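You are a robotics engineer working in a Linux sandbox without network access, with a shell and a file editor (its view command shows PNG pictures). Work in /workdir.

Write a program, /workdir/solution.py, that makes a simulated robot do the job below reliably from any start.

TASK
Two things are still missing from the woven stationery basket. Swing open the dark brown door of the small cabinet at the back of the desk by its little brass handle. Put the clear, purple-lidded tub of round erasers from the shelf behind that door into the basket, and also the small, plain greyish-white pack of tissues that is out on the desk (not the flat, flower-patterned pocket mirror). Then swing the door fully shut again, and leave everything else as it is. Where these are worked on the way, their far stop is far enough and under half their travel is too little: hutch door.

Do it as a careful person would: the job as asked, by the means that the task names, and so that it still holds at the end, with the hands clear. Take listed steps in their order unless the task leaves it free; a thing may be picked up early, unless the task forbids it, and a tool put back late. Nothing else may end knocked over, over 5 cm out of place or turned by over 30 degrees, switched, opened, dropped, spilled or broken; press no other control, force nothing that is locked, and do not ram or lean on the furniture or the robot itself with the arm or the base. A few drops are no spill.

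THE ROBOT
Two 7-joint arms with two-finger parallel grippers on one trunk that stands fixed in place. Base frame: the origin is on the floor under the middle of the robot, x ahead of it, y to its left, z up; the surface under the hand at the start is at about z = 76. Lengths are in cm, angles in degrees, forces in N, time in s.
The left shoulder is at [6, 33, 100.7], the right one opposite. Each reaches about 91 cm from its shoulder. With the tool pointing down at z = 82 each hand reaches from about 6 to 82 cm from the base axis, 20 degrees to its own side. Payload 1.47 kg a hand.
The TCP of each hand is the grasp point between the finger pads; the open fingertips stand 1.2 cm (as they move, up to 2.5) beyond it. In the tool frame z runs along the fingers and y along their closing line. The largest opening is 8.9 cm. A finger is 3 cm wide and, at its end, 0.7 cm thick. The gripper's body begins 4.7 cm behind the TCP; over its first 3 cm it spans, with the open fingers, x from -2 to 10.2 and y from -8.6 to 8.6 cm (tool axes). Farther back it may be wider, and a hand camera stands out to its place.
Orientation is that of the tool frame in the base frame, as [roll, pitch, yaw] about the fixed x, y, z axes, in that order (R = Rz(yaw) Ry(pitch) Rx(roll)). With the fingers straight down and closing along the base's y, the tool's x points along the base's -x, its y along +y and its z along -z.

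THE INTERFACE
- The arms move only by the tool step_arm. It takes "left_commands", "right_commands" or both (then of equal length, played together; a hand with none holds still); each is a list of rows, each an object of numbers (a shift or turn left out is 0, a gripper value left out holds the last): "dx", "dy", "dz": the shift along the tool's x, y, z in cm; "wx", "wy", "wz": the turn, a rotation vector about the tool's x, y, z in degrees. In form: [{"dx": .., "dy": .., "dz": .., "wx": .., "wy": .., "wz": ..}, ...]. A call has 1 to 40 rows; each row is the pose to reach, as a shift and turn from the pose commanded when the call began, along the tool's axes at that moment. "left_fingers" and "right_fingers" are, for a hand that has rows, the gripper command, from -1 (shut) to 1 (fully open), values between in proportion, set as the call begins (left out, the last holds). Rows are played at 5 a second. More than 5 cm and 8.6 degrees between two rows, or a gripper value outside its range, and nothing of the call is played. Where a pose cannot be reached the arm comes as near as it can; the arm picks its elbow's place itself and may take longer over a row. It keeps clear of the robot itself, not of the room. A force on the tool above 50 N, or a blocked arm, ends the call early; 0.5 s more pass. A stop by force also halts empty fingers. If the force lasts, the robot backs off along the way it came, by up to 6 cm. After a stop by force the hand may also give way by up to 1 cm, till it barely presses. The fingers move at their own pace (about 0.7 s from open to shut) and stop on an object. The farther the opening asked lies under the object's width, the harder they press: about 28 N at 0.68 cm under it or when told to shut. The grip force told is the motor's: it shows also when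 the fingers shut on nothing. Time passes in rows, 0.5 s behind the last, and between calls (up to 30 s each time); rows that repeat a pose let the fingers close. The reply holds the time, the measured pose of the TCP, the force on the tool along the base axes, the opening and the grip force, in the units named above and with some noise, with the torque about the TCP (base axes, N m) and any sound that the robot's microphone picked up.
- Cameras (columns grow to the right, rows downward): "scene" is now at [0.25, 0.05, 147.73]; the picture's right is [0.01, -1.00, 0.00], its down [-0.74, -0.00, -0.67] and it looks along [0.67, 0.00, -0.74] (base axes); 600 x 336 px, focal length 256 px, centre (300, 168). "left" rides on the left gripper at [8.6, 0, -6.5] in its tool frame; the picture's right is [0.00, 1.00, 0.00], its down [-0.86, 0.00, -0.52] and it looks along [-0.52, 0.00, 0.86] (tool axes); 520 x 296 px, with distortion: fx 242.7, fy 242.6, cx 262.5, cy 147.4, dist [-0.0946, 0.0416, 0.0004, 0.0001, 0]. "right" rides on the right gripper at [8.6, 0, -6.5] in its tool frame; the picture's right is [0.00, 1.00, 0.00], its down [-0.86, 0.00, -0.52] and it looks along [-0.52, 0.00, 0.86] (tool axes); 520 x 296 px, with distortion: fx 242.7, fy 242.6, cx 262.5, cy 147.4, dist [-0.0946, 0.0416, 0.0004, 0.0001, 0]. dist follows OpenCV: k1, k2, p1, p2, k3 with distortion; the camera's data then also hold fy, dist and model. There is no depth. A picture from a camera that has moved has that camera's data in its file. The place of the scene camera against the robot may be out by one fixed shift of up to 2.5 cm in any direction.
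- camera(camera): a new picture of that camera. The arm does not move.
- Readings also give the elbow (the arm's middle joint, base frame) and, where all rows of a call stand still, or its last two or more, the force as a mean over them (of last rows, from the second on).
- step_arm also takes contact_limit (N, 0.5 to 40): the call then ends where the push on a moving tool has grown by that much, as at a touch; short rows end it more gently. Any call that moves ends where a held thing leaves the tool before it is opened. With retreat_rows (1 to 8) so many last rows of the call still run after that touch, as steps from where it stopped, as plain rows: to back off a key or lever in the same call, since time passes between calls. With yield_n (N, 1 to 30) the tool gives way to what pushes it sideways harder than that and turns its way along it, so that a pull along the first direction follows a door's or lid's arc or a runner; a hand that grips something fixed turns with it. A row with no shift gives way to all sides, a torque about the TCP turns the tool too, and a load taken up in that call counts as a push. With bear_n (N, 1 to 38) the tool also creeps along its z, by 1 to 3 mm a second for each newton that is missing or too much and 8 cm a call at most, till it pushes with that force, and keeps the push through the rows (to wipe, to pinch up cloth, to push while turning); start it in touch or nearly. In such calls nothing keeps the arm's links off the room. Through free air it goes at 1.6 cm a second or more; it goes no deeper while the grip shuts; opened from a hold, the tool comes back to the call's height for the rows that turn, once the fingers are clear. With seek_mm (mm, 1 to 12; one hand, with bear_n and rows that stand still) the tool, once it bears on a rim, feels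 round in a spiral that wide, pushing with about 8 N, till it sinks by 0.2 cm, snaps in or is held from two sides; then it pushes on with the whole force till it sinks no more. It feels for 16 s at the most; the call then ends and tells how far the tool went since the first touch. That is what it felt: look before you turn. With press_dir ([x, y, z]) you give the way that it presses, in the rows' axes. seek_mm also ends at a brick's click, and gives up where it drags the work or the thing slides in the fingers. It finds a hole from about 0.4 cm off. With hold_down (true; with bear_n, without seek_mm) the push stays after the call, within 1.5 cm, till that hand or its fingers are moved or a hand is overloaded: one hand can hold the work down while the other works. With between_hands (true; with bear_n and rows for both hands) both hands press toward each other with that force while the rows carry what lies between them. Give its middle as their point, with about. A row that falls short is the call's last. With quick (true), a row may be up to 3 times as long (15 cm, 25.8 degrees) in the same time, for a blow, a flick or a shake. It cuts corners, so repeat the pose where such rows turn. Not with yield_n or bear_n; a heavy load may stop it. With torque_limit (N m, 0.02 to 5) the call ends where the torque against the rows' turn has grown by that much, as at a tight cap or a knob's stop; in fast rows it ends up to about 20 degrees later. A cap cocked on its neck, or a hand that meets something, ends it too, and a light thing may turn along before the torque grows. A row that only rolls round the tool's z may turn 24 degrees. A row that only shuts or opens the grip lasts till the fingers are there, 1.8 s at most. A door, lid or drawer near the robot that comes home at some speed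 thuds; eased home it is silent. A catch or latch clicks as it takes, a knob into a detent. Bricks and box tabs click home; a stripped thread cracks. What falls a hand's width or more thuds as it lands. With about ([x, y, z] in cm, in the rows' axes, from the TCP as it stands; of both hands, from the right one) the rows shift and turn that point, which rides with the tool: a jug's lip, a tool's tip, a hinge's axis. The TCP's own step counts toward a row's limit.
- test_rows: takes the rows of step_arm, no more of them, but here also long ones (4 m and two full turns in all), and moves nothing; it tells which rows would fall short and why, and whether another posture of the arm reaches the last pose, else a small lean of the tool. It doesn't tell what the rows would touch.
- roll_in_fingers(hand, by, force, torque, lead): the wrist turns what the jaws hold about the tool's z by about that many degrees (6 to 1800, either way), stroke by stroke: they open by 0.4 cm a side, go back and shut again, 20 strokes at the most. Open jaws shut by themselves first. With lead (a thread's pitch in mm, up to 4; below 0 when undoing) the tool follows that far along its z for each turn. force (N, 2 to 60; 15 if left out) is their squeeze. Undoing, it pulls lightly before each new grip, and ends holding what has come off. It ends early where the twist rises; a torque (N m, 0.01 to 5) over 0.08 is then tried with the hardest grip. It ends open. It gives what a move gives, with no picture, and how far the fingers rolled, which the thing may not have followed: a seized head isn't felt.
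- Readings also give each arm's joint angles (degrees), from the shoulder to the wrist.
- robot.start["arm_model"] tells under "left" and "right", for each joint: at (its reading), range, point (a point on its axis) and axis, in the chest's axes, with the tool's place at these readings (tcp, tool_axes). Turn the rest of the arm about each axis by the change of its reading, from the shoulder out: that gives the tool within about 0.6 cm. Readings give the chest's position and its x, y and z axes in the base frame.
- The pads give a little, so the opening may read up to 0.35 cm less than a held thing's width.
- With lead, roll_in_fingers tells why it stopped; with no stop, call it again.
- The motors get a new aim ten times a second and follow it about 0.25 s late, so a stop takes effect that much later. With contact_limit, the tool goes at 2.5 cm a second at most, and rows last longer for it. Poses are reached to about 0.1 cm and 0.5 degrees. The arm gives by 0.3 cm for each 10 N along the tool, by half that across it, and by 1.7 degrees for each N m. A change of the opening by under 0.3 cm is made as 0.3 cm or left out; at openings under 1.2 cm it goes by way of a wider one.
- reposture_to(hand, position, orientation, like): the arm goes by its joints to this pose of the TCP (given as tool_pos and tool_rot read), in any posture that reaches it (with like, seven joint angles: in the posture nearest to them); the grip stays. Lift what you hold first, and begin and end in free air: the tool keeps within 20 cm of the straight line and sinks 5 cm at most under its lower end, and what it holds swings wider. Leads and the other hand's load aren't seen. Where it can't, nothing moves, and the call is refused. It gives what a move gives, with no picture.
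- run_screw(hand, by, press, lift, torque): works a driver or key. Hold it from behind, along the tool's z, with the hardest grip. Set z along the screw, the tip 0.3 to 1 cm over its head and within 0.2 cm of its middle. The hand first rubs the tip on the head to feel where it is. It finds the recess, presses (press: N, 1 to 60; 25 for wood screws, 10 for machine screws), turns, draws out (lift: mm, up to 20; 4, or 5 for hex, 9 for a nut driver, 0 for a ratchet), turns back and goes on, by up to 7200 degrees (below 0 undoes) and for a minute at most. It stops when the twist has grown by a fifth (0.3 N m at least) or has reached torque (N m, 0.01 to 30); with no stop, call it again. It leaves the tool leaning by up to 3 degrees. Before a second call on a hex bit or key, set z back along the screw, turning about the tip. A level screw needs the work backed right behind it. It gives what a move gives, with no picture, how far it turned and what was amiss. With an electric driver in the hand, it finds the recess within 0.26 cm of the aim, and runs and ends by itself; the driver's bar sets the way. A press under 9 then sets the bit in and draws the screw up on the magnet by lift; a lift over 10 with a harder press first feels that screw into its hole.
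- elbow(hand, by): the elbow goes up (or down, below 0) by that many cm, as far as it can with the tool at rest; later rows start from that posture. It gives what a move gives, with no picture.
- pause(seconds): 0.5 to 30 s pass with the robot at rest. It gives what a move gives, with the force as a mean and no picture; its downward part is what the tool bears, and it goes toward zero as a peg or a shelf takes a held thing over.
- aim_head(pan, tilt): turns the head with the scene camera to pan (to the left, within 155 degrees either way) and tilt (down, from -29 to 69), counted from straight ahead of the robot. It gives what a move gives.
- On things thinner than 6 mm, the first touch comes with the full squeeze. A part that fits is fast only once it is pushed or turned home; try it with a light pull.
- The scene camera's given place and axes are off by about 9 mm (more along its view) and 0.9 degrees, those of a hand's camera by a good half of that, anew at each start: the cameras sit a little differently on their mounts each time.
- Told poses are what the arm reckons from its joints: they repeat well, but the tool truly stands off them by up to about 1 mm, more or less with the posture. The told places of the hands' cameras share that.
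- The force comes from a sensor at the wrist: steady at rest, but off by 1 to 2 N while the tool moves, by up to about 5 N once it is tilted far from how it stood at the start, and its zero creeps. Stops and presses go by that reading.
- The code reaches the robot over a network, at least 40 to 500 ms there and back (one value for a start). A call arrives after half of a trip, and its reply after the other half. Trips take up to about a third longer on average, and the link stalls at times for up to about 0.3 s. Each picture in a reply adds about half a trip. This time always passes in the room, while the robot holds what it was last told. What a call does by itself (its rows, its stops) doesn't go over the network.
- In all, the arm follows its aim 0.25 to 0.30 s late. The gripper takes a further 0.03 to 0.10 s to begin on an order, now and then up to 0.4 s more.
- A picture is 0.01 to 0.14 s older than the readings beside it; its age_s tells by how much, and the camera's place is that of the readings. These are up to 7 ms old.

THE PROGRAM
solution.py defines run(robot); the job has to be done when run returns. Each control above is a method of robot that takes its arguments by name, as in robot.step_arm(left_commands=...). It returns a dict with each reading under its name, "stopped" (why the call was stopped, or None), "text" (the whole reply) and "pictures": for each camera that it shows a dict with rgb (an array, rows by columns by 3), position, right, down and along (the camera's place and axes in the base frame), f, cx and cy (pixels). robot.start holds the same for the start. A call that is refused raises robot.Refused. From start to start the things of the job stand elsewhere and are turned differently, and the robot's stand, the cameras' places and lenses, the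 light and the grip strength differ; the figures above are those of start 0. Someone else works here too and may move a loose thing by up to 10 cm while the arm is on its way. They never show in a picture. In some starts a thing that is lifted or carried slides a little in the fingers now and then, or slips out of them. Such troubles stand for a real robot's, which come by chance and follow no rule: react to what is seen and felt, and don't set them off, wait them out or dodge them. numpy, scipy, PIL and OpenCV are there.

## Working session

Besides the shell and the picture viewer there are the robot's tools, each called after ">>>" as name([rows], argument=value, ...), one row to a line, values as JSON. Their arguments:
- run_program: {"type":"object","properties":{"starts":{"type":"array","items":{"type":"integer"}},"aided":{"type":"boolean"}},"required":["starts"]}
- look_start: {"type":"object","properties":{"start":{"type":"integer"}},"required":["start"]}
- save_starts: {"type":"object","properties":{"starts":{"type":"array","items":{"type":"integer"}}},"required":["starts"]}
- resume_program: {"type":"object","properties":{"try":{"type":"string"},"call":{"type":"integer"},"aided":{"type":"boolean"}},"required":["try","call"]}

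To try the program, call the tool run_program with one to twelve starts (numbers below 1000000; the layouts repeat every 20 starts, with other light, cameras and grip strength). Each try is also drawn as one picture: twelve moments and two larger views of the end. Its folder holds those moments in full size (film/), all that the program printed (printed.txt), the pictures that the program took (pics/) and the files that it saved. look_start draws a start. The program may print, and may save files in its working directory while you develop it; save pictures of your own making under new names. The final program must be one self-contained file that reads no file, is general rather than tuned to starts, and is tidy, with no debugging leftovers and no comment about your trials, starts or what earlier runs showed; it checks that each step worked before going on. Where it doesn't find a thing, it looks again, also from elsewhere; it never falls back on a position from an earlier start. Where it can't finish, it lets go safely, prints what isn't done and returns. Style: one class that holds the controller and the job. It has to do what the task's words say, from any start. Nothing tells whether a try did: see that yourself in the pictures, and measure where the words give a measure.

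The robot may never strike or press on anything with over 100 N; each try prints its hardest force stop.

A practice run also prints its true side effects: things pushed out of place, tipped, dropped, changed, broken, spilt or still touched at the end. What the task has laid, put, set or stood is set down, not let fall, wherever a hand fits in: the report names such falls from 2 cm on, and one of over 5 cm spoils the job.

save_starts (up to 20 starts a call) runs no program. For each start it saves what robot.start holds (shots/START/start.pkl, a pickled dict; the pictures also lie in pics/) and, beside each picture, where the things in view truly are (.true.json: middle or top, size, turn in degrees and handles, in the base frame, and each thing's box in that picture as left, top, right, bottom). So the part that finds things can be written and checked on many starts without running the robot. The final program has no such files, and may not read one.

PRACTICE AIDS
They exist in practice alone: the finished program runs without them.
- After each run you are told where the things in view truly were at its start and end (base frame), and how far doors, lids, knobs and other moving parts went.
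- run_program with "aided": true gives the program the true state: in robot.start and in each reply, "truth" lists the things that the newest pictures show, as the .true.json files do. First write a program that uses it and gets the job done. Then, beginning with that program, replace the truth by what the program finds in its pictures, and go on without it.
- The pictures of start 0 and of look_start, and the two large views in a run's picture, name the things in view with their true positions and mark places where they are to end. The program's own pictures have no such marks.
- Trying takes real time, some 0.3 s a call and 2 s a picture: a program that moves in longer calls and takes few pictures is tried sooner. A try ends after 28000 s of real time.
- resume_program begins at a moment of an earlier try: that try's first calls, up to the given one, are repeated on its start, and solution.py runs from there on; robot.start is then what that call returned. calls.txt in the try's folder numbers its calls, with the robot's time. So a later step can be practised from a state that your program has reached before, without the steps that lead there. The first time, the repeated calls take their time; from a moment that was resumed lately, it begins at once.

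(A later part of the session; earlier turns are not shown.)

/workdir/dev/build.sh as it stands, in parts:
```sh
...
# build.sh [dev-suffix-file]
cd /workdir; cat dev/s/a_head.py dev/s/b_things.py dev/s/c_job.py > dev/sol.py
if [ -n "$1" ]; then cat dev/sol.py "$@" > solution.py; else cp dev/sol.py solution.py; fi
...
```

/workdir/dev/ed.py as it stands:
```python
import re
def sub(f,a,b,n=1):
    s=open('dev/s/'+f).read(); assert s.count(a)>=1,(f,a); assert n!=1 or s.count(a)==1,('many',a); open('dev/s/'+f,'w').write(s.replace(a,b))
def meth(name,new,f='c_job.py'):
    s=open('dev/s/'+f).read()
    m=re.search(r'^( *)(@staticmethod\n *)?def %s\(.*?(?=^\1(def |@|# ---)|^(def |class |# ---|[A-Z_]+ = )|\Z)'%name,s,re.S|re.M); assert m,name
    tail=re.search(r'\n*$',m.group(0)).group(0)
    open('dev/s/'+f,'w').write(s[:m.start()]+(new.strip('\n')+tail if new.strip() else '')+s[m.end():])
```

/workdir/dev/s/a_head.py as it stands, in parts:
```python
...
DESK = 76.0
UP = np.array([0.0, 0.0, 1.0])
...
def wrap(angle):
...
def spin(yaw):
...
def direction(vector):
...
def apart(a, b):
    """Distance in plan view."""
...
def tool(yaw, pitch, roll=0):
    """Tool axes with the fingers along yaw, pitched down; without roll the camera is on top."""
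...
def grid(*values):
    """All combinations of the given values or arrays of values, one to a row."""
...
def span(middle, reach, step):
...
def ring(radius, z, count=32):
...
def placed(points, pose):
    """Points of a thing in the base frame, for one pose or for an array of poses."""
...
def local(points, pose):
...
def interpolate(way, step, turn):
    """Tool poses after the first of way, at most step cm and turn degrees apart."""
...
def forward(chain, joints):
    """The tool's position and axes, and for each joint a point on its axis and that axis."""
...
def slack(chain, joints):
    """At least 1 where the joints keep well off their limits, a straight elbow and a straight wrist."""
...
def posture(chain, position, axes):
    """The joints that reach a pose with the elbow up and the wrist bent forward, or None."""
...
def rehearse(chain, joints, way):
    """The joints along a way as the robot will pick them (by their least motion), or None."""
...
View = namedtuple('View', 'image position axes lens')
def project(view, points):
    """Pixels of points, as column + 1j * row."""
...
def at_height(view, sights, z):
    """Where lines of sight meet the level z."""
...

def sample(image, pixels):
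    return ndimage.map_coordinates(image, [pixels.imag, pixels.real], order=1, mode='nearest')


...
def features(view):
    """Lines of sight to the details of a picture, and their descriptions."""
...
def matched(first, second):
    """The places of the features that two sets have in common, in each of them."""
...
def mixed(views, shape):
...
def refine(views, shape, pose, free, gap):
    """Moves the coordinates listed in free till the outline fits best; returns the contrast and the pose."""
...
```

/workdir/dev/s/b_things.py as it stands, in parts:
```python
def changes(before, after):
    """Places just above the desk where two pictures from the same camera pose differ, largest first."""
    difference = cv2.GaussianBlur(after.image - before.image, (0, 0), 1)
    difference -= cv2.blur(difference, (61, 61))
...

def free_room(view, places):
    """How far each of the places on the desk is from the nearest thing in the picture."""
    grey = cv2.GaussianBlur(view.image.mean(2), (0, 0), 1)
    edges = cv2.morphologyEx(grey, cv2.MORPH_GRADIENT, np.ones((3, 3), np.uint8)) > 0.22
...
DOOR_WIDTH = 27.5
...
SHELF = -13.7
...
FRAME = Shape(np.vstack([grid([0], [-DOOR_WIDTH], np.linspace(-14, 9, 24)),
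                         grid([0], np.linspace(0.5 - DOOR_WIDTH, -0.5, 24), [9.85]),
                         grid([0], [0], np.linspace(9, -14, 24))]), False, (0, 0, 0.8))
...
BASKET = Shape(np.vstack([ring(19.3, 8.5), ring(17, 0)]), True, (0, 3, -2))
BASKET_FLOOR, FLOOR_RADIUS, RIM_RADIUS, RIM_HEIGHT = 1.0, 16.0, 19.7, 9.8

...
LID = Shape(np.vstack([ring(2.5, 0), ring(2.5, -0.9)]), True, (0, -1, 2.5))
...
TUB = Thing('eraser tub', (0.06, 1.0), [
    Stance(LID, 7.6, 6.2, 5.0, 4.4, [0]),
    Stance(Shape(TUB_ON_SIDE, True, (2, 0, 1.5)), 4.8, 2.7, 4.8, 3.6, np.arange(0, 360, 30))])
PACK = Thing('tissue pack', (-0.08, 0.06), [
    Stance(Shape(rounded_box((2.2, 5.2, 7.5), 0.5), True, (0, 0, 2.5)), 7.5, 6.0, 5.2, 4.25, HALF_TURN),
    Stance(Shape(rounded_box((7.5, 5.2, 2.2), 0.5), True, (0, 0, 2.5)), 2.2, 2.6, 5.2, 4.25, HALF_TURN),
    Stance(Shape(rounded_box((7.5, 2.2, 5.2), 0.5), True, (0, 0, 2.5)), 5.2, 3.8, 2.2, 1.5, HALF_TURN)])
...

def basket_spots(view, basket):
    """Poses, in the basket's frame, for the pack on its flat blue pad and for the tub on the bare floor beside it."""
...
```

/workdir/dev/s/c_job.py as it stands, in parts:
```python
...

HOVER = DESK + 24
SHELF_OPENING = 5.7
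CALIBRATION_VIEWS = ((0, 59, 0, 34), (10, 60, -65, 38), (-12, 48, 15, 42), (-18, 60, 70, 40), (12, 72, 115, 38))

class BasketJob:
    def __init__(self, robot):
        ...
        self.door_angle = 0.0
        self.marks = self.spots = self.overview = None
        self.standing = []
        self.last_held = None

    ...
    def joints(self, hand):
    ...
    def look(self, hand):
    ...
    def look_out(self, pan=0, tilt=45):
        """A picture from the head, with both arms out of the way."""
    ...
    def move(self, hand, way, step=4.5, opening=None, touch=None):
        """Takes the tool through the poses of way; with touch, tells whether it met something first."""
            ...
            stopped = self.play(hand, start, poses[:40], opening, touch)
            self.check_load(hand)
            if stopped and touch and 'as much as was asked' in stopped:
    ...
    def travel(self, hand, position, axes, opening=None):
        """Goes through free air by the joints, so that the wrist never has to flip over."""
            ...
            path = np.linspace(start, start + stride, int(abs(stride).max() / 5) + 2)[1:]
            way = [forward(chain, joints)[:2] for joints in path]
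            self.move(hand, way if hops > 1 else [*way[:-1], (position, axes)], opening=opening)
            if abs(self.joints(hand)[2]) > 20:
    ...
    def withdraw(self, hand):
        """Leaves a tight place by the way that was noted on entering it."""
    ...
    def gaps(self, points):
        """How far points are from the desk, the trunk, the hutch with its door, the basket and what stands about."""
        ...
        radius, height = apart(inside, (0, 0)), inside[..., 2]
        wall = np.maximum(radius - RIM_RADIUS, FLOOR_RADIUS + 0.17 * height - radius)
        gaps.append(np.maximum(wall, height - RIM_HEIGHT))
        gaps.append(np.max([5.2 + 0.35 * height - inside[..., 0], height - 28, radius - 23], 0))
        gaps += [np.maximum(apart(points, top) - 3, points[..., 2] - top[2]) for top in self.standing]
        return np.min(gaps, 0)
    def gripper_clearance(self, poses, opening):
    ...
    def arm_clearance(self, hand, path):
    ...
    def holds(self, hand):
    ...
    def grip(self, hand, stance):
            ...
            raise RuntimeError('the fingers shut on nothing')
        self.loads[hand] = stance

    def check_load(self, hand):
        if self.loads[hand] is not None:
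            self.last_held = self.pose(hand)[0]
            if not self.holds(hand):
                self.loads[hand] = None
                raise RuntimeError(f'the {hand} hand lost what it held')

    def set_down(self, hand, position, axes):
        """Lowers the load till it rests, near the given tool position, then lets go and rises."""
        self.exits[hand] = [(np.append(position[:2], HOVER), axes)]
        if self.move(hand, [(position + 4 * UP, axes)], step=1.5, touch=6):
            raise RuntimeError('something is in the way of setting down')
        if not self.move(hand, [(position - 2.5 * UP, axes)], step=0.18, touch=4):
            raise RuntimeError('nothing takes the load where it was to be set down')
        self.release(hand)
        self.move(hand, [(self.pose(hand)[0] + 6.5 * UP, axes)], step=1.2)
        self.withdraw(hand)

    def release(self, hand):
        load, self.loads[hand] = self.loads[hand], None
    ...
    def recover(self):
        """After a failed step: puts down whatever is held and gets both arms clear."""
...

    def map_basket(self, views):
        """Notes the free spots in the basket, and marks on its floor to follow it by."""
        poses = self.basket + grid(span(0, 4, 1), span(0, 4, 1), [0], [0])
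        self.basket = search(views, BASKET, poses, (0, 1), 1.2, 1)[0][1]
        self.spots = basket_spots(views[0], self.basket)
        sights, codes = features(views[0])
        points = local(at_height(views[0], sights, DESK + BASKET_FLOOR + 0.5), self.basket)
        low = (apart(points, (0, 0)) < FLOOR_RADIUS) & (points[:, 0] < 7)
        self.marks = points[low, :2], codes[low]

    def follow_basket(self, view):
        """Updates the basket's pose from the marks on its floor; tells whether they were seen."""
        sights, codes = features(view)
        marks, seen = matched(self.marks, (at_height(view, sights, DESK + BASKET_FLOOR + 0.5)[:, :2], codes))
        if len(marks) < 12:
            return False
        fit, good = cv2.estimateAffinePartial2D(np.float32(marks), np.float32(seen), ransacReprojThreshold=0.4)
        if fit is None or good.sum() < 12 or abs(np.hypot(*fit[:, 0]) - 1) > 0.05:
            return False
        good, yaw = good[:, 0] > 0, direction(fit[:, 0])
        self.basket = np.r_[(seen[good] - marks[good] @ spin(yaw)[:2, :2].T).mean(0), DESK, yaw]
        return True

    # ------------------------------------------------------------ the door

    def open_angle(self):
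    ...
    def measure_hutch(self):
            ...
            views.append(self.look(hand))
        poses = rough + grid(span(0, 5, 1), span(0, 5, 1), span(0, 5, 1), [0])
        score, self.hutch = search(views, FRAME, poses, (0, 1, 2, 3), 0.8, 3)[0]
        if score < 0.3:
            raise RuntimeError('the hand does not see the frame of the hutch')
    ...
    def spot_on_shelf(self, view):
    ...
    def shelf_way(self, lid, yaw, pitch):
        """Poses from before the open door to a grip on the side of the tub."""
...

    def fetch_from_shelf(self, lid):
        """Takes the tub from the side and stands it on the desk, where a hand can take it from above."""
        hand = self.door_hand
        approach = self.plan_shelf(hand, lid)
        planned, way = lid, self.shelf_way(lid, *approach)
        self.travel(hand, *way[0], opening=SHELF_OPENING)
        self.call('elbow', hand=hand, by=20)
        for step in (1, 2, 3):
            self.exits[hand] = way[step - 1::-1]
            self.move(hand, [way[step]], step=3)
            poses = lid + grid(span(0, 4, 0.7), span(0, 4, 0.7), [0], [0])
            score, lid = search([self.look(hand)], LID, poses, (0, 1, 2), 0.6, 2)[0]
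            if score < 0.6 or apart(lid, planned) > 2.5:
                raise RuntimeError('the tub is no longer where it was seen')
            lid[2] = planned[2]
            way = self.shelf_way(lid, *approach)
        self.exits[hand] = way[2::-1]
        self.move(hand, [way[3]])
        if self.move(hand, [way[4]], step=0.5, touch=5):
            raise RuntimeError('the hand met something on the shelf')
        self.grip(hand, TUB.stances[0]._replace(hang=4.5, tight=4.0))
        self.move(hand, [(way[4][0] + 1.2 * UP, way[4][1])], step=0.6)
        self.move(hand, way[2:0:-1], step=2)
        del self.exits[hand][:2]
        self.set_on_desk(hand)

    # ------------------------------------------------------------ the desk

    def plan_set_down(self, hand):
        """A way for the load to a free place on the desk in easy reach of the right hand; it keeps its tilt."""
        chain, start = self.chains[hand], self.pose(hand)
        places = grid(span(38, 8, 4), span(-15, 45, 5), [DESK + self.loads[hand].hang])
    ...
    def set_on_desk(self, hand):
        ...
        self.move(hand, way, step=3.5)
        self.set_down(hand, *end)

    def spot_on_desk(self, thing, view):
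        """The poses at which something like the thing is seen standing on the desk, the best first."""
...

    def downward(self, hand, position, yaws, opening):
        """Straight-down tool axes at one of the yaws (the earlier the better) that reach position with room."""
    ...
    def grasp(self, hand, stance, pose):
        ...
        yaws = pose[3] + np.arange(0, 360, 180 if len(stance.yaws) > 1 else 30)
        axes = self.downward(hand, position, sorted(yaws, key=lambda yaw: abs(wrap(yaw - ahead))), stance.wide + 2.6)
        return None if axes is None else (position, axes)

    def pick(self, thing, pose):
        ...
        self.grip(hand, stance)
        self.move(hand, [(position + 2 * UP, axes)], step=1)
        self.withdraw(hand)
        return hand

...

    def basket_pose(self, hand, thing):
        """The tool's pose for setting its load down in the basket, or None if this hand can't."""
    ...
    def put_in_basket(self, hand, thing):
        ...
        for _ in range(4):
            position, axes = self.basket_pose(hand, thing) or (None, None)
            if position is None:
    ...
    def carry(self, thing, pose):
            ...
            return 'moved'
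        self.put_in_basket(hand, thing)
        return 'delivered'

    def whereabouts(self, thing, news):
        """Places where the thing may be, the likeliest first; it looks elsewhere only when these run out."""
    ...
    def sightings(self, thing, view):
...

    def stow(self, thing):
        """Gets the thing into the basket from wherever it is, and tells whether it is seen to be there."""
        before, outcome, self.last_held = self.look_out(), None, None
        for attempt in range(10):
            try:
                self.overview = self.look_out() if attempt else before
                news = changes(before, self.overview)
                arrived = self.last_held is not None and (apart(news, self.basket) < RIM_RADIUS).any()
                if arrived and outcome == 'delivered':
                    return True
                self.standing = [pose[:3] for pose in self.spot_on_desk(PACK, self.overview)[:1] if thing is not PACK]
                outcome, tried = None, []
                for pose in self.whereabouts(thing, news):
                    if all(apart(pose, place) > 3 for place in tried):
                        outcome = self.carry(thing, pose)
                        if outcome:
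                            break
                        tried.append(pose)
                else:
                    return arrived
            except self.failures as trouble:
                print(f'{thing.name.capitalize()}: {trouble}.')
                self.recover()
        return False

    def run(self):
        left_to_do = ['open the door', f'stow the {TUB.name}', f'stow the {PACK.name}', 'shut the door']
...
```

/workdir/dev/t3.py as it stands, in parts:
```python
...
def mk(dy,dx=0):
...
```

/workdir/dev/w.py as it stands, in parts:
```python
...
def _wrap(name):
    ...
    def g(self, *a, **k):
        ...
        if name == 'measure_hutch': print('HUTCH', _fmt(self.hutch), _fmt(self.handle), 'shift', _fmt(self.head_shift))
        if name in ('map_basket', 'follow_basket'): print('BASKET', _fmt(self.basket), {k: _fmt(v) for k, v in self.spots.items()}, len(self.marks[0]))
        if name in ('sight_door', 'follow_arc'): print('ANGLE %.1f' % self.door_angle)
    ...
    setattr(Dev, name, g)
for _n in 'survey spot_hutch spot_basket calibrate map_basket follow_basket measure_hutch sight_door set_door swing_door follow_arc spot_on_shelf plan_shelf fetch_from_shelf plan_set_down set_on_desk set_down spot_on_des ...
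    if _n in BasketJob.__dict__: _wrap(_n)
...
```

View /workdir/pics/a.png

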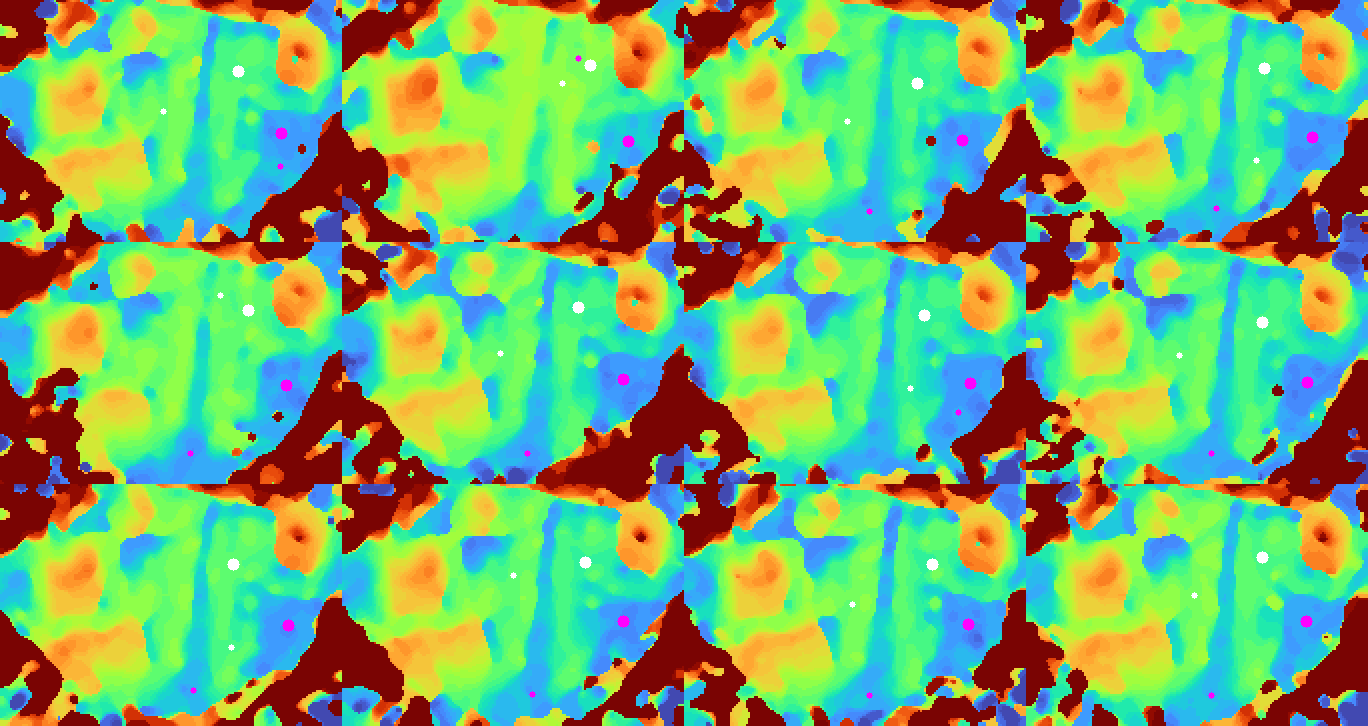

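```bash
cd /workdir && cat > dev/x.py <<'EOF'
exec(open('dev/ed.py').read())
meth('basket_spots','''
def relief_of(views, basket):
    """Heights over a grid in the basket's frame: at each cell, the level at which the views agree best."""
    side = span(0, RELIEF_REACH, RELIEF_CELL)
    floor = placed(grid(side, side, [0]), basket).reshape(len(side), -1, 3)
    levels = np.r_[np.arange(0.3, 3.5, 0.1), np.arange(3.5, RIM_HEIGHT, 0.4)]
    agreement = []
    for level in levels:
        details = []
        for view in views:
            pixels = project(view, floor + level * UP).astype(np.complex64)
            image = cv2.remap(view.image, pixels.real.copy(), pixels.imag.copy(), cv2.INTER_LINEAR)
            detail = blurred(image, 0.7) - blurred(image, 3)
            details.append(detail / np.sqrt(blurred((detail ** 2).sum(2), 2.2) + 0.002)[..., None])
        pairs = [blurred((details[0] * other).sum(2), 2.5) for other in details[1:]]
        agreement.append(np.sort(pairs, 0)[1:].mean(0))
    heights = levels[np.argmax(agreement - 0.02 * levels[:, None, None], 0)]
    return ndimage.median_filter(np.where(np.max(agreement, 0) > 0.2, heights, RIM_HEIGHT), 7)


def heights_at(relief, places):
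    cells = np.moveaxis(places[..., :2] + RELIEF_REACH, -1, 0) / RELIEF_CELL
    return ndimage.map_coordinates(relief, cells, order=1, cval=RIM_HEIGHT)


def resting_places(relief, stance):
    """Places in the basket's frame to set a thing down on, the lowest and most even first."""
    extent = np.maximum(np.abs(stance.shape.points).max(0), 1.8)
    foot = np.vstack([ring(share, 0, 16) for share in (0.3, 0.6, 0.9)]) * extent
    places = grid(span(-6, 8, RELIEF_CELL), span(0, 14, RELIEF_CELL), [0])
    under = np.minimum(heights_at(relief, places[:, None] + foot), 5)
    places[:, 2] = np.percentile(under, 80, axis=1)
    return places[np.argsort(under.std(1) + 0.25 * under.mean(1))]
''','b_things.py')
sub('b_things.py','BASKET_FLOOR, FLOOR_RADIUS, RIM_RADIUS, RIM_HEIGHT = 1.0, 16.0, 19.7, 9.8','FLOOR_RADIUS, RIM_RADIUS, RIM_HEIGHT = 15.7, 19.7, 9.8\nRELIEF_REACH, RELIEF_CELL = 17, 0.2')
sub('b_things.py','cv2.GaussianBlur(after.image - before.image, (0, 0), 1)','blurred(after.image - before.image, 1)')
sub('b_things.py','cv2.GaussianBlur(view.image.mean(2), (0, 0), 1)','blurred(view.image.mean(2), 1)')
sub('a_head.py','def sample(image','def blurred(image, width):\n    return cv2.GaussianBlur(image, (0, 0), width)\n\n\ndef sample(image')
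sub('c_job.py','FLOOR_RADIUS + 0.17 * height','FLOOR_RADIUS + 0.14 * height')
sub('c_job.py',"for top in self.standing]","for top in tops]")
sub('c_job.py',"        gaps += [np.maximum(apart(points, top)","        tops = [*self.standing, *(placed(top, self.basket)[0] for top in self.stowed)]\n        gaps += [np.maximum(apart(points, top)")
sub('c_job.py',"self.marks = self.spots = self.overview = None\n        self.standing = []\n        self.last_held = None","self.relief = self.marks = self.overview = self.last_held = None\n        self.standing, self.stowed = [], []")
meth('map_basket','''
    def map_basket(self, views):
        """Notes the lie of the basket's contents, and marks on them to follow the basket by."""
        poses = self.basket + grid(span(0, 4, 1), span(0, 4, 1), [0], [0])
        self.basket = search(views, BASKET, poses, (0, 1), 1.2, 1)[0][1]
        self.relief = relief_of(views, self.basket)
        sights, codes = features(views[0])
        points = local(at_height(views[0], sights, DESK + 2), self.basket)
        heights = heights_at(self.relief, points)
        points = local(at_height(views[0], sights, DESK + heights[:, None]), self.basket)
        self.marks = points[heights < 3.5], codes[heights < 3.5]
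''')
meth('follow_basket','''
    def follow_basket(self, view):
        """Updates the basket's pose from the marks in it; tells whether they were seen."""
        marks, sights = matched(self.marks, features(view))
        if len(marks) < 12:
            return False
        marks, seen = np.float32(marks[:, :2]), np.float32(at_height(view, sights, DESK + marks[:, 2:])[:, :2])
        fit, good = cv2.estimateAffinePartial2D(marks, seen, ransacReprojThreshold=0.4)
        if fit is None or good.sum() < 12 or abs(np.hypot(*fit[:, 0]) - 1) > 0.05:
            return False
        good, yaw = good[:, 0] > 0, direction(fit[:, 0])
        self.basket = np.r_[(seen[good] - marks[good] @ spin(yaw)[:2, :2].T).mean(0), DESK, yaw]
        return True
''')
sub('c_job.py','''        poses = rough + grid(span(0, 5, 1), span(0, 5, 1), span(0, 5, 1), [0])
        score, self.hutch = search(views, FRAME, poses, (0, 1, 2, 3), 0.8, 3)[0]
''','''        poses = rough + grid(span(0, 5, 0.5), span(0, 5, 0.5), span(0, 4, 0.5), [0])
        square = search(views, FRAME, poses, (0, 1, 2), 0.4, 3)[0]
        askew = refine(mixed(views, FRAME), FRAME, square[1], (0, 1, 2, 3), 0.4)
        score, self.hutch = askew if askew[0] > square[0] + 0.15 else square
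''')
sub('c_job.py','''            way = [forward(chain, joints)[:2] for joints in path]
''','''            lowest = (-np.inf, -np.inf, min(self.pose(hand)[0][2], position[2]))
            way = [(np.maximum(tcp, lowest), turn) for tcp, turn, _, _ in (forward(chain, joints) for joints in path)]
''')
meth('check_load','''
    def check_load(self, hand):
        if self.loads[hand] is not None:
            if not self.holds(hand):
                self.loads[hand] = None
                raise RuntimeError(f'the {hand} hand lost what it held')
            self.last_held = self.pose(hand)[0]
''')
sub('c_job.py','''        self.loads[hand] = stance
''','''        self.loads[hand] = stance
        self.check_load(hand)
''')
meth('set_down','''
    def set_down(self, hand, position, axes):
        """Lowers the load till it rests, lets go and rises; tells whether it rested near the given tool position."""
        self.exits[hand] = [(np.append(position[:2], HOVER), axes)]
        rests = (not self.move(hand, [(position + 3.5 * UP, axes)], step=1.5, touch=6)
                 and self.move(hand, [(position - 3 * UP, axes)], step=0.18, touch=4))
        if rests:
            self.release(hand)
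            self.move(hand, [(self.pose(hand)[0] + 6.5 * UP, axes)], step=1.2)
        self.withdraw(hand)
        return rests
''')
sub('c_job.py','''        self.set_down(hand, *end)
''','''        if not self.set_down(hand, *end):
            raise RuntimeError('the load does not come to rest on the desk')
''')
meth('plan_shelf','''
    def plan_shelf(self, hand, lid, joints=None):
        """The room left on the best way to the tub, with its yaw and pitch; from joints, if the arm is before it."""
        chain, plans = self.chains[hand], [(-np.inf, 0, 25)]
        for pitch, yaw in itertools.product((15, 20, 25, 30), range(-40, 41, 5)):
            way = self.shelf_way(lid, yaw, pitch)[joints is not None:]
            clearance = self.gripper_clearance(interpolate(way, 2, 8), SHELF_OPENING)
            start = posture(chain, *way[0]) if joints is None else joints
            path = rehearse(chain, start, way) if start is not None and clearance > -1 else None
            if path is not None:
                merit = min(clearance, self.arm_clearance(hand, path) - 0.5, 3 * slack(chain, path) - 1.5, 2)
                plans.append((merit - 0.02 * abs(pitch - 25) - 0.005 * abs(yaw), yaw, pitch))
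        return max(plans)

    def sight_on_shelf(self, hand, near):
        poses = near + grid(span(0, 5, 0.7), span(0, 5, 0.7), [0], [0])
        score, lid = search([self.look(hand)], LID, poses, (0, 1, 2), 0.6, 2)[0]
        if score < 0.6 or abs(lid[2] - near[2]) > 1.5:
            raise RuntimeError('the tub is no longer where it was seen')
        return np.r_[lid[:2], near[2:]]
''')
meth('fetch_from_shelf','''
    def fetch_from_shelf(self, lid):
        """Takes the tub from the side and stands it on the desk, where a hand can take it from above."""
        hand = self.door_hand
        way = self.shelf_way(lid, *self.plan_shelf(hand, lid - (1.5, 0, 0, 0))[1:])
        self.travel(hand, *way[0], opening=SHELF_OPENING)
        self.exits[hand] = way[:1]
        self.move(hand, way[1:2], step=3)
        self.call('elbow', hand=hand, by=20)
        planned = lid = self.sight_on_shelf(hand, lid)
        room, *approach = self.plan_shelf(hand, lid, self.joints(hand))
        if room < -1.2:
            raise RuntimeError('there is no room to reach the tub on its shelf')
        for step in (2, 3):
            way = self.shelf_way(lid, *approach)
            self.exits[hand] = way[step - 1::-1]
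            self.move(hand, way[step - 1:step + 1], step=3)
            lid = self.sight_on_shelf(hand, lid)
            if apart(lid, planned) > 1.5:
                raise RuntimeError('the tub has been moved')
        way = self.shelf_way(lid, *approach)
        self.exits[hand] = way[2::-1]
        self.move(hand, [way[3]])
        if self.move(hand, [way[4]], step=0.5, touch=5):
            raise RuntimeError('the hand met something on the shelf')
        self.grip(hand, TUB.stances[0]._replace(hang=4.5, tight=4.0))
        self.move(hand, [(way[4][0] + 1.2 * UP, way[4][1])], step=0.6)
        self.move(hand, way[2:0:-1], step=2)
        del self.exits[hand][:2]
        self.set_on_desk(hand)
''')
meth('downward','''
    def downward(self, hand, position, yaws, opening, room):
        """Straight-down tool axes at one of the yaws (the earlier the better) that reach position with room."""
        chain, options = self.chains[hand], []
        for rank, yaw in enumerate(yaws):
            axes = tool(yaw, 90)
            clearance = self.gripper_clearance([(position + height * UP, axes) for height in range(0, 18, 2)], opening)
            if clearance < room:
                continue
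            ends = [posture(chain, np.append(position[:2], z), axes) for z in (position[2], HOVER)]
            if all(joints is not None for joints in ends) and self.arm_clearance(hand, ends) > room:
                options.append((min(clearance, 1) + min(slack(chain, ends), 1) - 0.03 * rank, yaw))
        return tool(max(options)[1], 90) if options else None
''')
sub('c_job.py','''        axes = self.downward(hand, position, sorted(yaws, key=lambda yaw: abs(wrap(yaw - ahead))), stance.wide + 2.6)
''','''        yaws = sorted(yaws, key=lambda yaw: abs(wrap(yaw - ahead)))
        axes = self.downward(hand, position, yaws, stance.wide + 2.6, -0.8)
''')
sub('c_job.py','''        self.move(hand, [(position + 2 * UP, axes)], step=1)
        self.withdraw(hand)
''','''        self.exits[hand] = [(position + CARRY * UP, axes)]
        self.move(hand, [(position + 2 * UP, axes)], step=1)
        self.withdraw(hand)
''')
sub('c_job.py','HOVER = DESK + 24\n','HOVER = DESK + 24\nCARRY = RIM_HEIGHT + 3\n')
meth('basket_pose','''
    def basket_pose(self, hand):
        """The tool's pose for setting its load down in the basket, or None if this hand can't."""
        load = self.loads[hand]
        turns = (180, 0, 170, -10, 190, 10) if len(load.yaws) > 1 else range(180, 540, 30)
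        places = placed(resting_places(self.relief, load), self.basket)
        radius = apart(load.shape.points, (0, 0)).max()
        places = places[self.gaps(places * (1, 1, 0) + (DESK + 6) * UP) > radius + 0.3]
        for _ in range(15):
            if not len(places):
                break
            position = places[0] + load.hang * UP
            axes = self.downward(hand, position, np.add(turns, self.basket[3]), load.wide + 1.1, 0.3)
            if axes is not None:
                return position, axes
            places = places[apart(places, position) > 1.5]
        return None
''')
meth('put_in_basket','''
    def put_in_basket(self, hand):
        load = self.loads[hand]
        height = DESK + CARRY + load.hang
        for _ in range(6):
            position, axes = self.basket_pose(hand) or (None, None)
            if position is None:
                raise RuntimeError(f'the {hand} hand does not reach into the basket')
            self.travel(hand, np.append(position[:2], height), axes)
            spot, yaw = local(position, self.basket), self.basket[3]
            if not self.follow_basket(self.look(hand)):
                height = min(height + 6, HOVER + 8)
            elif apart(placed(spot, self.basket)[0], position) < 1.5 and abs(self.basket[3] - yaw) < 6:
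                position = placed(spot, self.basket)[0]
                self.move(hand, [(np.append(position[:2], DESK + CARRY + load.hang), axes)])
                rests = self.set_down(hand, position, axes)
                self.stowed.append(spot + (load.height - load.hang) * UP)
                if rests:
                    return
        raise RuntimeError('no place in the basket takes the load')
''')
sub('c_job.py','self.basket_pose(hand, thing)','self.basket_pose(hand)'); sub('c_job.py','self.put_in_basket(hand, thing)','self.put_in_basket(hand)')
meth('whereabouts','''
    def whereabouts(self, thing, news, thorough):
        """Places where the thing may be, the likeliest first; it looks elsewhere only when these run out."""
        yield from self.sightings(thing, self.overview)
        on_desk = news[(apart(news, self.basket) > RIM_RADIUS) & (abs(news[:, 0] - 52) < 36)]
        for place in sorted(on_desk, key=lambda place: apart(place, self.last_held))[:4]:
            yield np.r_[place[:2], DESK, 0]
        if not thorough:
            return
        for pan, tilt in ((30, 50), (-30, 50), (0, 62), (0, 28)):
            yield from self.sightings(thing, self.look_out(pan, tilt))
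        if thing is TUB and self.door_angle > 60:
            middle = np.append(placed((5, -DOOR_WIDTH / 2, SHELF + 7), self.hutch), 0)
            self.travel(self.door_hand, *self.shelf_way(middle, 0, 15)[0])
            yield from self.spot_on_shelf(self.look(self.door_hand))
''')
meth('stow','''
    def stow(self, thing):
        """Gets the thing into the basket from wherever it is, and tells whether it is there."""
        before, outcome, self.last_held = self.look_out(), None, None
        for attempt in range(10):
            try:
                self.overview = self.look_out() if attempt else before
                self.standing = [pose[:3] for pose in self.spot_on_desk(PACK, self.overview)[:1] if thing is not PACK]
                news, arrived = np.empty((0, 3)), outcome == 'delivered'
                if self.last_held is not None and not arrived:
                    news = changes(before, self.overview)
                    arrived = (apart([*news, self.last_held], self.basket) < FLOOR_RADIUS).any()
                outcome, tried = None, []
                for pose in self.whereabouts(thing, news, not arrived):
                    if all(apart(pose, place) > 3 for place in tried):
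                        outcome = self.carry(thing, pose)
                        if outcome:
                            break
                        tried.append(pose)
                else:
                    return arrived
            except self.failures as trouble:
                print(f'{thing.name.capitalize()}: {trouble}.')
                self.recover()
        return False
''')
s=open('dev/w.py').read().replace("{k: _fmt(v) for k, v in self.spots.items()}, ","").replace('lower_in_place locate search_around','lower_in_place basket_pose sight_on_shelf'); open('dev/w.py','w').write(s)
EOF
python3 dev/x.py && dev/build.sh dev/w.py; cat > dev/t5.py <<'EOF'
__name__='x'
exec(open('dev/t3.py').read())
D=[(r,[View(*v) for v in vs],B) for r,vs,B in pickle.load(open('dev/basket.pkl','rb'))]
for run,vs,B in D:
    j=mk(B[1]+10.5); j.door_angle=j.open_angle(); j.basket=B+(1,-1,0,0); t=time.time(); j.map_basket(vs); out=[]; b=j.basket.copy()
    for st in (TUB.stances[0],PACK.stances[0],PACK.stances[1],TUB.stances[1]):
        j.loads['right']=st; r=j.basket_pose('right')
        out.append(None if r is None else '%s %.0f'%(r[0]-B[:3],direction(r[1][:,0])))
        if st is TUB.stances[0] and r: j.stowed=[local(r[0],j.basket)+1.4*UP]
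        if st is PACK.stances[1]: j.stowed=[]
    print(run,(b-B)[:2],*out,j.follow_basket(vs[3]),j.basket-b,'%.1f'%(time.time()-t))
EOF
python3 dev/t5.py
```

```text
017_start0 [ 0.4 -0.7] [ -6.  -11.5   7.1] -120 [-13.   -2.7   7.2] 10 [ 0.6 -7.3  4.3] 180 [ 0.  -7.1  4.4] 180 True [-0.  -0.   0.  -0.1] 1.4
017_start9 [ 0.4 -0.7] [ -6.8 -12.1   7.3] -120 [ 1.  -7.5  7.9] 180 [ 1.4 -7.5  4.5] 180 [ 1.4 -7.5  4.6] 180 True [-0. -0.  0.  0.] 1.3
018_start1 [-0.2 -0.4] [ -6.6 -11.4   7.1] -120 [-13.6  -1.8   7. ] 10 [ 0.  -6.8  4.2] 170 [ 0.  -6.8  4.3] 170 True [0. 0. 0. 0.] 1.3
018_start14 [ 0.7 -0.5] [ -6.3 -12.3   7. ] -120 [ 0.7 -7.3  7.6] 180 [ 0.1 -7.1  4.2] 170 [ 0.1 -7.1  4.3] 180 True [ 0.1 -0.   0.  -0.2] 1.2
018_start16 [ 0.4 -0.8] [ -6.8 -12.    7.1] -120 [ 0.8 -8.2  7.7] 180 [ 0.8 -6.6  4.4] 180 [ 0.8 -6.6  4.5] -170 True [0.  0.  0.  0.1] 1.3
018_start18 [ 0.  -0.7] [ -6.6 -11.7   7. ] -120 [-13.4  -2.1   7. ] -170 [-3.4 -0.3  4.4] 180 [ 0.2 -8.5  4.3] 180 True [ 0.1 -0.1  0.  -0.7] 1.3
018_start19 [ 0.1 -0.6] [ -6.5 -11.8   7. ] -120 [-13.3  -2.4   7.1] 10 [ 0.9 -8.6  4.2] 170 [-6.5 -6.6  4.2] -0 True [0.  0.  0.  0.1] 1.2
018_start2 [ 0.5 -0.4] [ -6.5 -11.6   7. ] -120 [-0.5 -7.2  7.6] 170 [ 0.1 -7.   4.2] 170 [ 0.1 -7.   4.3] 170 True [0.  0.  0.  0.2] 1.2
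018_start3 [ 0.2 -0.6] [ -6.6 -12.2   7.1] -120 [-13.2  -2.2   7.2] 10 [-0.  -6.8  4.3] 170 [-0.  -6.6  4.4] 180 True [ 0.  -0.   0.  -0.2] 1.2
018_start4 [ 0.3 -0.7] [ -6.5 -11.5   7.1] -120 [-13.1  -2.3   7.1] 10 [ 0.1 -7.1  4.2] 180 [-1.3 -6.9  4.3] 180 True [ 0.1 -0.1  0.  -0.3] 1.3
018_start5 [ 0.4 -0.2] [ -6.6 -12.    7.1] -120 [-13.   -2.2   7.1] -170 [-0.2 -7.6  4.3] 180 [-1.2 -6.8  4.4] 180 True [ 0.  -0.1  0.  -0.3] 1.3
018_start8 [-0.  -0.4] [ -6.  -11.6   7.1] -120 [-13.4  -2.    7.1] 10 [ 0.2 -7.   4.3] 180 [-0.2 -6.8  4.4] 180 True [ 0.  -0.1  0.  -0.1] 1.3
```

>>> run_program(starts=[21,22,26,27,28,34,36,38], aided=true)

```text
start 21: the program ran to its end; ended at 336 s after 168 calls; force stops 0; side effects: none; picture: runs/019_start21/film.png
truly, at the start (base frame, cm): hutch door middle [89.6, 11.1, 104.5], turned to 0.0 degrees (shut 0.0, open 100.0); woven basket middle [68.3, -20.5, 80.9], turned -90.0 degrees; mini tissue pack middle [42.4, -0.1, 79.7], turned 3.0 degrees; grey floral bag clip lever middle [57.0, -13.2, 78.1], turned to -0.0 degrees (shut 0.0, open 20.0); floral pocket mirror middle [54.1, -4.5, 76.5], turned -130.0 degrees
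truly, at the end (base frame, cm): hutch door middle [89.6, 11.1, 104.5], turned to 0.0 degrees (shut 0.0, open 100.0); eraser tub middle [61.5, -32.9, 80.5], turned 105.0 degrees; woven basket middle [68.3, -20.5, 80.9], turned -90.0 degrees; mini tissue pack middle [53.6, -22.6, 80.8], turned -84.0 degrees
truly, parts that move: hutch door turns from 0 (shut) to 100 (open) degrees: 0 at the start, 0 to 97.7 on the way, 0 at the end; grey floral bag clip lever turns from 0 (shut) to 20 (open) degrees: -0 at the start, -0 to -0 on the way, -0 at the end; tomato gift tag turns from -40 (shut) to 40 (open) degrees: -0 at the start, -0 to -0 on the way, -0 at the end; lemon print bag clip lever turns from 0 (shut) to 20 (open) degrees: -0 at the start, -0 to -0 on the way, -0 at the end; correction tape supply reel turns from 0 (shut) to 360 (open) degrees: -0 at the start, -0 to -0 on the way, -0 at the end; biscuit clip lever turns from 0 (shut) to 16 (open) degrees: -0 at the start, -0 to -0 on the way, -0 at the end; blue pocket notebook cover turns from 0 (shut) to 175 (open) degrees: -0 at the start, -0 to -0 on the way, -0 at the end; rainbow pocket notebook cover turns from 0 (shut) to 175 (open) degrees: -0 at the start, -0 to -0 on the way, -0 at the end

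start 22: the program ran to its end; ended at 369 s after 161 calls; force stops 0; side effects: none; picture: runs/019_start22/film.png
truly, at the start (base frame, cm): hutch door middle [89.6, 11.0, 104.5], turned to 0.0 degrees (shut 0.0, open 100.0); woven basket middle [68.3, -20.6, 80.9], turned -90.0 degrees; mini tissue pack middle [35.1, -0.5, 79.7], turned -116.0 degrees
truly, at the end (base frame, cm): hutch door middle [89.6, 11.0, 104.5], turned to 0.0 degrees (shut 0.0, open 100.0); eraser tub middle [61.7, -32.2, 80.5], turned 150.0 degrees; woven basket middle [68.3, -20.6, 80.9], turned -90.0 degrees; mini tissue pack middle [53.5, -22.4, 80.8], turned -81.0 degrees
truly, parts that move: hutch door turns from 0 (shut) to 100 (open) degrees: 0 at the start, 0 to 99.1 on the way, 0 at the end; tomato gift tag turns from -40 (shut) to 40 (open) degrees: -0 at the start, -0 to -0 on the way, -0 at the end; lemon print bag clip lever turns from 0 (shut) to 20 (open) degrees: -0 at the start, -0 to -0 on the way, -0 at the end; biscuit clip lever turns from 0 (shut) to 16 (open) degrees: -0 at the start, -0 to -0 on the way, -0 at the end; grey floral bag clip lever turns from 0 (shut) to 20 (open) degrees: -0 at the start, -0 to -0 on the way, -0 at the end; correction tape supply reel turns from 0 (shut) to 360 (open) degrees: -0 at the start, -0 to -0 on the way, 0 at the end; blue pocket notebook cover turns from 0 (shut) to 175 (open) degrees: -0 at the start, -0 to -0 on the way, -0 at the end; rainbow pocket notebook cover turns from 0 (shut) to 175 (open) degrees: -0 at the start, -0 to -0 on the way, -0 at the end

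start 26: the program ran to its end; ended at 382 s after 165 calls; force stops 0; side effects: none; picture: runs/019_start26/film.png
truly, at the start (base frame, cm): hutch door middle [89.6, 21.0, 104.5], turned to 0.0 degrees (shut 0.0, open 100.0); woven basket middle [68.3, -10.6, 80.9], turned -90.0 degrees; mini tissue pack middle [34.5, 11.4, 79.7], turned 39.0 degrees
truly, at the end (base frame, cm): hutch door middle [89.6, 21.0, 104.5], turned to 0.0 degrees (shut 0.0, open 100.0); eraser tub middle [61.7, -22.3, 80.5], turned 122.0 degrees; woven basket middle [68.3, -10.6, 80.9], turned -90.0 degrees; mini tissue pack middle [53.5, -12.6, 80.8], turned -80.0 degrees
truly, parts that move: hutch door turns from 0 (shut) to 100 (open) degrees: 0 at the start, 0 to 98.9 on the way, 0 at the end; tomato gift tag turns from -40 (shut) to 40 (open) degrees: -0 at the start, -0 to -0 on the way, -0 at the end; lemon print bag clip lever turns from 0 (shut) to 20 (open) degrees: -0 at the start, -0 to -0 on the way, -0 at the end; biscuit clip lever turns from 0 (shut) to 16 (open) degrees: -0 at the start, -0 to -0 on the way, -0 at the end; grey floral bag clip lever turns from 0 (shut) to 20 (open) degrees: -0 at the start, -0 to -0 on the way, -0 at the end; correction tape supply reel turns from 0 (shut) to 360 (open) degrees: -0 at the start, -0 to -0 on the way, 0 at the end; blue pocket notebook cover turns from 0 (shut) to 175 (open) degrees: -0 at the start, -0 to -0 on the way, -0 at the end; rainbow pocket notebook cover turns from 0 (shut) to 175 (open) degrees: -0 at the start, -0 to -0 on the way, -0 at the end

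start 27: the program ran to its end; ended at 364 s after 169 calls; force stops 0; side effects: none; picture: runs/019_start27/film.png
truly, at the start (base frame, cm): hutch door middle [89.6, 21.1, 104.5], turned to 0.0 degrees (shut 0.0, open 100.0); woven basket middle [68.3, -10.5, 80.9], turned -90.0 degrees; mini tissue pack middle [31.0, 9.3, 79.7], turned -107.0 degrees
truly, at the end (base frame, cm): hutch door middle [89.6, 21.1, 104.5], turned to 0.0 degrees (shut 0.0, open 100.0); eraser tub middle [62.2, -22.4, 80.5], turned 121.0 degrees; woven basket middle [68.3, -10.5, 80.9], turned -90.0 degrees; mini tissue pack middle [53.5, -12.6, 80.8], turned -80.0 degrees
truly, parts that move: hutch door turns from 0 (shut) to 100 (open) degrees: 0 at the start, 0 to 98.1 on the way, 0 at the end; tomato gift tag turns from -40 (shut) to 40 (open) degrees: -0 at the start, -0 to -0 on the way, -0 at the end; lemon print bag clip lever turns from 0 (shut) to 20 (open) degrees: -0 at the start, -0 to -0 on the way, -0 at the end; biscuit clip lever turns from 0 (shut) to 16 (open) degrees: -0 at the start, -0 to -0 on the way, -0 at the end; grey floral bag clip lever turns from 0 (shut) to 20 (open) degrees: -0 at the start, -0 to -0 on the way, -0 at the end; correction tape supply reel turns from 0 (shut) to 360 (open) degrees: -0 at the start, -0 to -0 on the way, -0 at the end; blue pocket notebook cover turns from 0 (shut) to 175 (open) degrees: -0 at the start, -0 to -0 on the way, -0 at the end; rainbow pocket notebook cover turns from 0 (shut) to 175 (open) degrees: -0 at the start, -0 to -0 on the way, -0 at the end

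start 28: the program ran to its end; ended at 351 s after 166 calls; force stops 0; side effects: none; picture: runs/019_start28/film.png
truly, at the start (base frame, cm): hutch door middle [89.6, 21.0, 104.5], turned to 0.0 degrees (shut 0.0, open 100.0); woven basket middle [68.3, -10.6, 80.9], turned -90.0 degrees; mini tissue pack middle [38.1, 11.0, 79.7], turned 110.0 degrees
truly, at the end (base frame, cm): hutch door middle [89.6, 21.0, 104.5], turned to 0.0 degrees (shut 0.0, open 100.0); eraser tub middle [62.1, -22.0, 80.5], turned 119.0 degrees; woven basket middle [68.3, -10.6, 80.9], turned -90.0 degrees; mini tissue pack middle [55.3, -12.7, 81.1], turned 100.0 degrees
truly, parts that move: hutch door turns from 0 (shut) to 100 (open) degrees: 0 at the start, 0 to 98.4 on the way, 0 at the end; tomato gift tag turns from -40 (shut) to 40 (open) degrees: -0 at the start, -0 to -0 on the way, -0 at the end; tie-dye memo pad cover turns from 0 (shut) to 190 (open) degrees: -0 at the start, -0 to -0 on the way, -0 at the end; floral notebook cover turns from 0 (shut) to 185 (open) degrees: -0 at the start, -0 to -0 on the way, -0 at the end; biscuit clip lever turns from 0 (shut) to 16 (open) degrees: -0 at the start, -0 to -0 on the way, -0 at the end; lemon print bag clip lever turns from 0 (shut) to 20 (open) degrees: -0 at the start, -0 to -0 on the way, -0 at the end; grey floral bag clip lever turns from 0 (shut) to 20 (open) degrees: -0 at the start, -0 to -0 on the way, -0 at the end; correction tape supply reel turns from 0 (shut) to 360 (open) degrees: -0 at the start, -0 to -0 on the way, 0 at the end

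start 34: the program ran to its end; ended at 367 s after 164 calls; force stops 0; side effects: none; picture: runs/019_start34/film.png
truly, at the start (base frame, cm): hutch door middle [89.6, 26.1, 104.5], turned to 0.0 degrees (shut 0.0, open 100.0); woven basket middle [68.3, -5.5, 80.9], turned -90.0 degrees; mini tissue pack middle [36.0, 15.4, 79.7], turned -137.0 degrees
truly, at the end (base frame, cm): hutch door middle [89.6, 26.1, 104.5], turned to 0.0 degrees (shut 0.0, open 100.0); eraser tub middle [61.9, -17.8, 80.5], turned 60.0 degrees; woven basket middle [68.3, -5.5, 80.9], turned -90.0 degrees; mini tissue pack middle [68.5, -13.8, 81.8], turned -90.0 degrees
truly, parts that move: hutch door turns from 0 (shut) to 100 (open) degrees: 0 at the start, 0 to 98.1 on the way, 0 at the end; lemon print bag clip lever turns from 0 (shut) to 20 (open) degrees: -0 at the start, -0 to -0 on the way, -0 at the end; tomato gift tag turns from -40 (shut) to 40 (open) degrees: -0 at the start, -0 to -0 on the way, -0 at the end; correction tape supply reel turns from 0 (shut) to 360 (open) degrees: -0 at the start, -0 to -0 on the way, -0 at the end; biscuit clip lever turns from 0 (shut) to 16 (open) degrees: -0 at the start, -0 to -0 on the way, -0 at the end; grey floral bag clip lever turns from 0 (shut) to 20 (open) degrees: -0 at the start, -0 to -0 on the way, -0 at the end; blue pocket notebook cover turns from 0 (shut) to 175 (open) degrees: -0 at the start, -0 to -0 on the way, -0 at the end; rainbow pocket notebook cover turns from 0 (shut) to 175 (open) degrees: -0 at the start, -0 to -0 on the way, -0 at the end

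start 36: the program ran to its end; ended at 322 s after 164 calls; force stops 0; side effects: none; picture: runs/019_start36/film.png
truly, at the start (base frame, cm): hutch door middle [89.6, -9.0, 104.5], turned to 0.0 degrees (shut 0.0, open 100.0); woven basket middle [68.3, -40.6, 80.9], turned -90.0 degrees; mini tissue pack middle [34.7, -18.7, 79.7], turned -128.0 degrees
truly, at the end (base frame, cm): hutch door middle [89.6, -9.0, 104.5], turned to 0.0 degrees (shut 0.0, open 100.0); eraser tub middle [62.1, -52.4, 80.5], turned 105.0 degrees; woven basket middle [68.3, -40.6, 80.9], turned -90.0 degrees; mini tissue pack middle [69.1, -47.0, 81.8], turned 100.0 degrees
truly, parts that move: hutch door turns from 0 (shut) to 100 (open) degrees: 0 at the start, 0 to 86.3 on the way, 0 at the end; tomato gift tag turns from -40 (shut) to 40 (open) degrees: -0 at the start, -0 to -0 on the way, -0 at the end; tie-dye memo pad cover turns from 0 (shut) to 190 (open) degrees: -0 at the start, -0 to -0 on the way, -0 at the end; biscuit clip lever turns from 0 (shut) to 16 (open) degrees: -0 at the start, -0 to -0 on the way, -0 at the end; lemon print bag clip lever turns from 0 (shut) to 20 (open) degrees: -0 at the start, -0 to -0 on the way, -0 at the end; grey floral bag clip lever turns from 0 (shut) to 20 (open) degrees: -0 at the start, -0 to -0 on the way, -0 at the end; correction tape supply reel turns from 0 (shut) to 360 (open) degrees: -0 at the start, -0 to -0 on the way, 0 at the end; correction tape takeup reel turns from 0 (shut) to 360 (open) degrees: -0 at the start, -0 to -0 on the way, -0 at the end

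start 38: the program ran to its end; ended at 363 s after 162 calls; force stops 0; side effects: none; picture: runs/019_start38/film.png
truly, at the start (base frame, cm): hutch door middle [89.6, 26.0, 104.5], turned to 0.0 degrees (shut 0.0, open 100.0); woven basket middle [68.3, -5.6, 80.9], turned -90.0 degrees; mini tissue pack middle [40.4, 13.4, 79.7], turned 15.0 degrees
truly, at the end (base frame, cm): hutch door middle [89.6, 26.0, 104.5], turned to 0.0 degrees (shut 0.0, open 100.0); eraser tub middle [62.1, -17.5, 80.5], turned 60.0 degrees; woven basket middle [68.3, -5.6, 80.9], turned -90.0 degrees; mini tissue pack middle [53.6, -7.9, 80.8], turned 99.0 degrees
truly, parts that move: hutch door turns from 0 (shut) to 100 (open) degrees: 0 at the start, 0 to 98.7 on the way, 0 at the end; tomato gift tag turns from -40 (shut) to 40 (open) degrees: -0 at the start, -0 to -0 on the way, -0 at the end; biscuit clip lever turns from 0 (shut) to 16 (open) degrees: -0 at the start, -0 to -0 on the way, -0 at the end; lemon print bag clip lever turns from 0 (shut) to 20 (open) degrees: -0 at the start, -0 to -0 on the way, -0 at the end; grey floral bag clip lever turns from 0 (shut) to 20 (open) degrees: -0 at the start, -0 to -0 on the way, -0 at the end; correction tape supply reel turns from 0 (shut) to 360 (open) degrees: -0 at the start, -0 to -0 on the way, -0 at the end; blue pocket notebook cover turns from 0 (shut) to 175 (open) degrees: -0 at the start, -0 to -0 on the way, -0 at the end; rainbow pocket notebook cover turns from 0 (shut) to 175 (open) degrees: -0 at the start, -0 to -0 on the way, -0 at the end
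```

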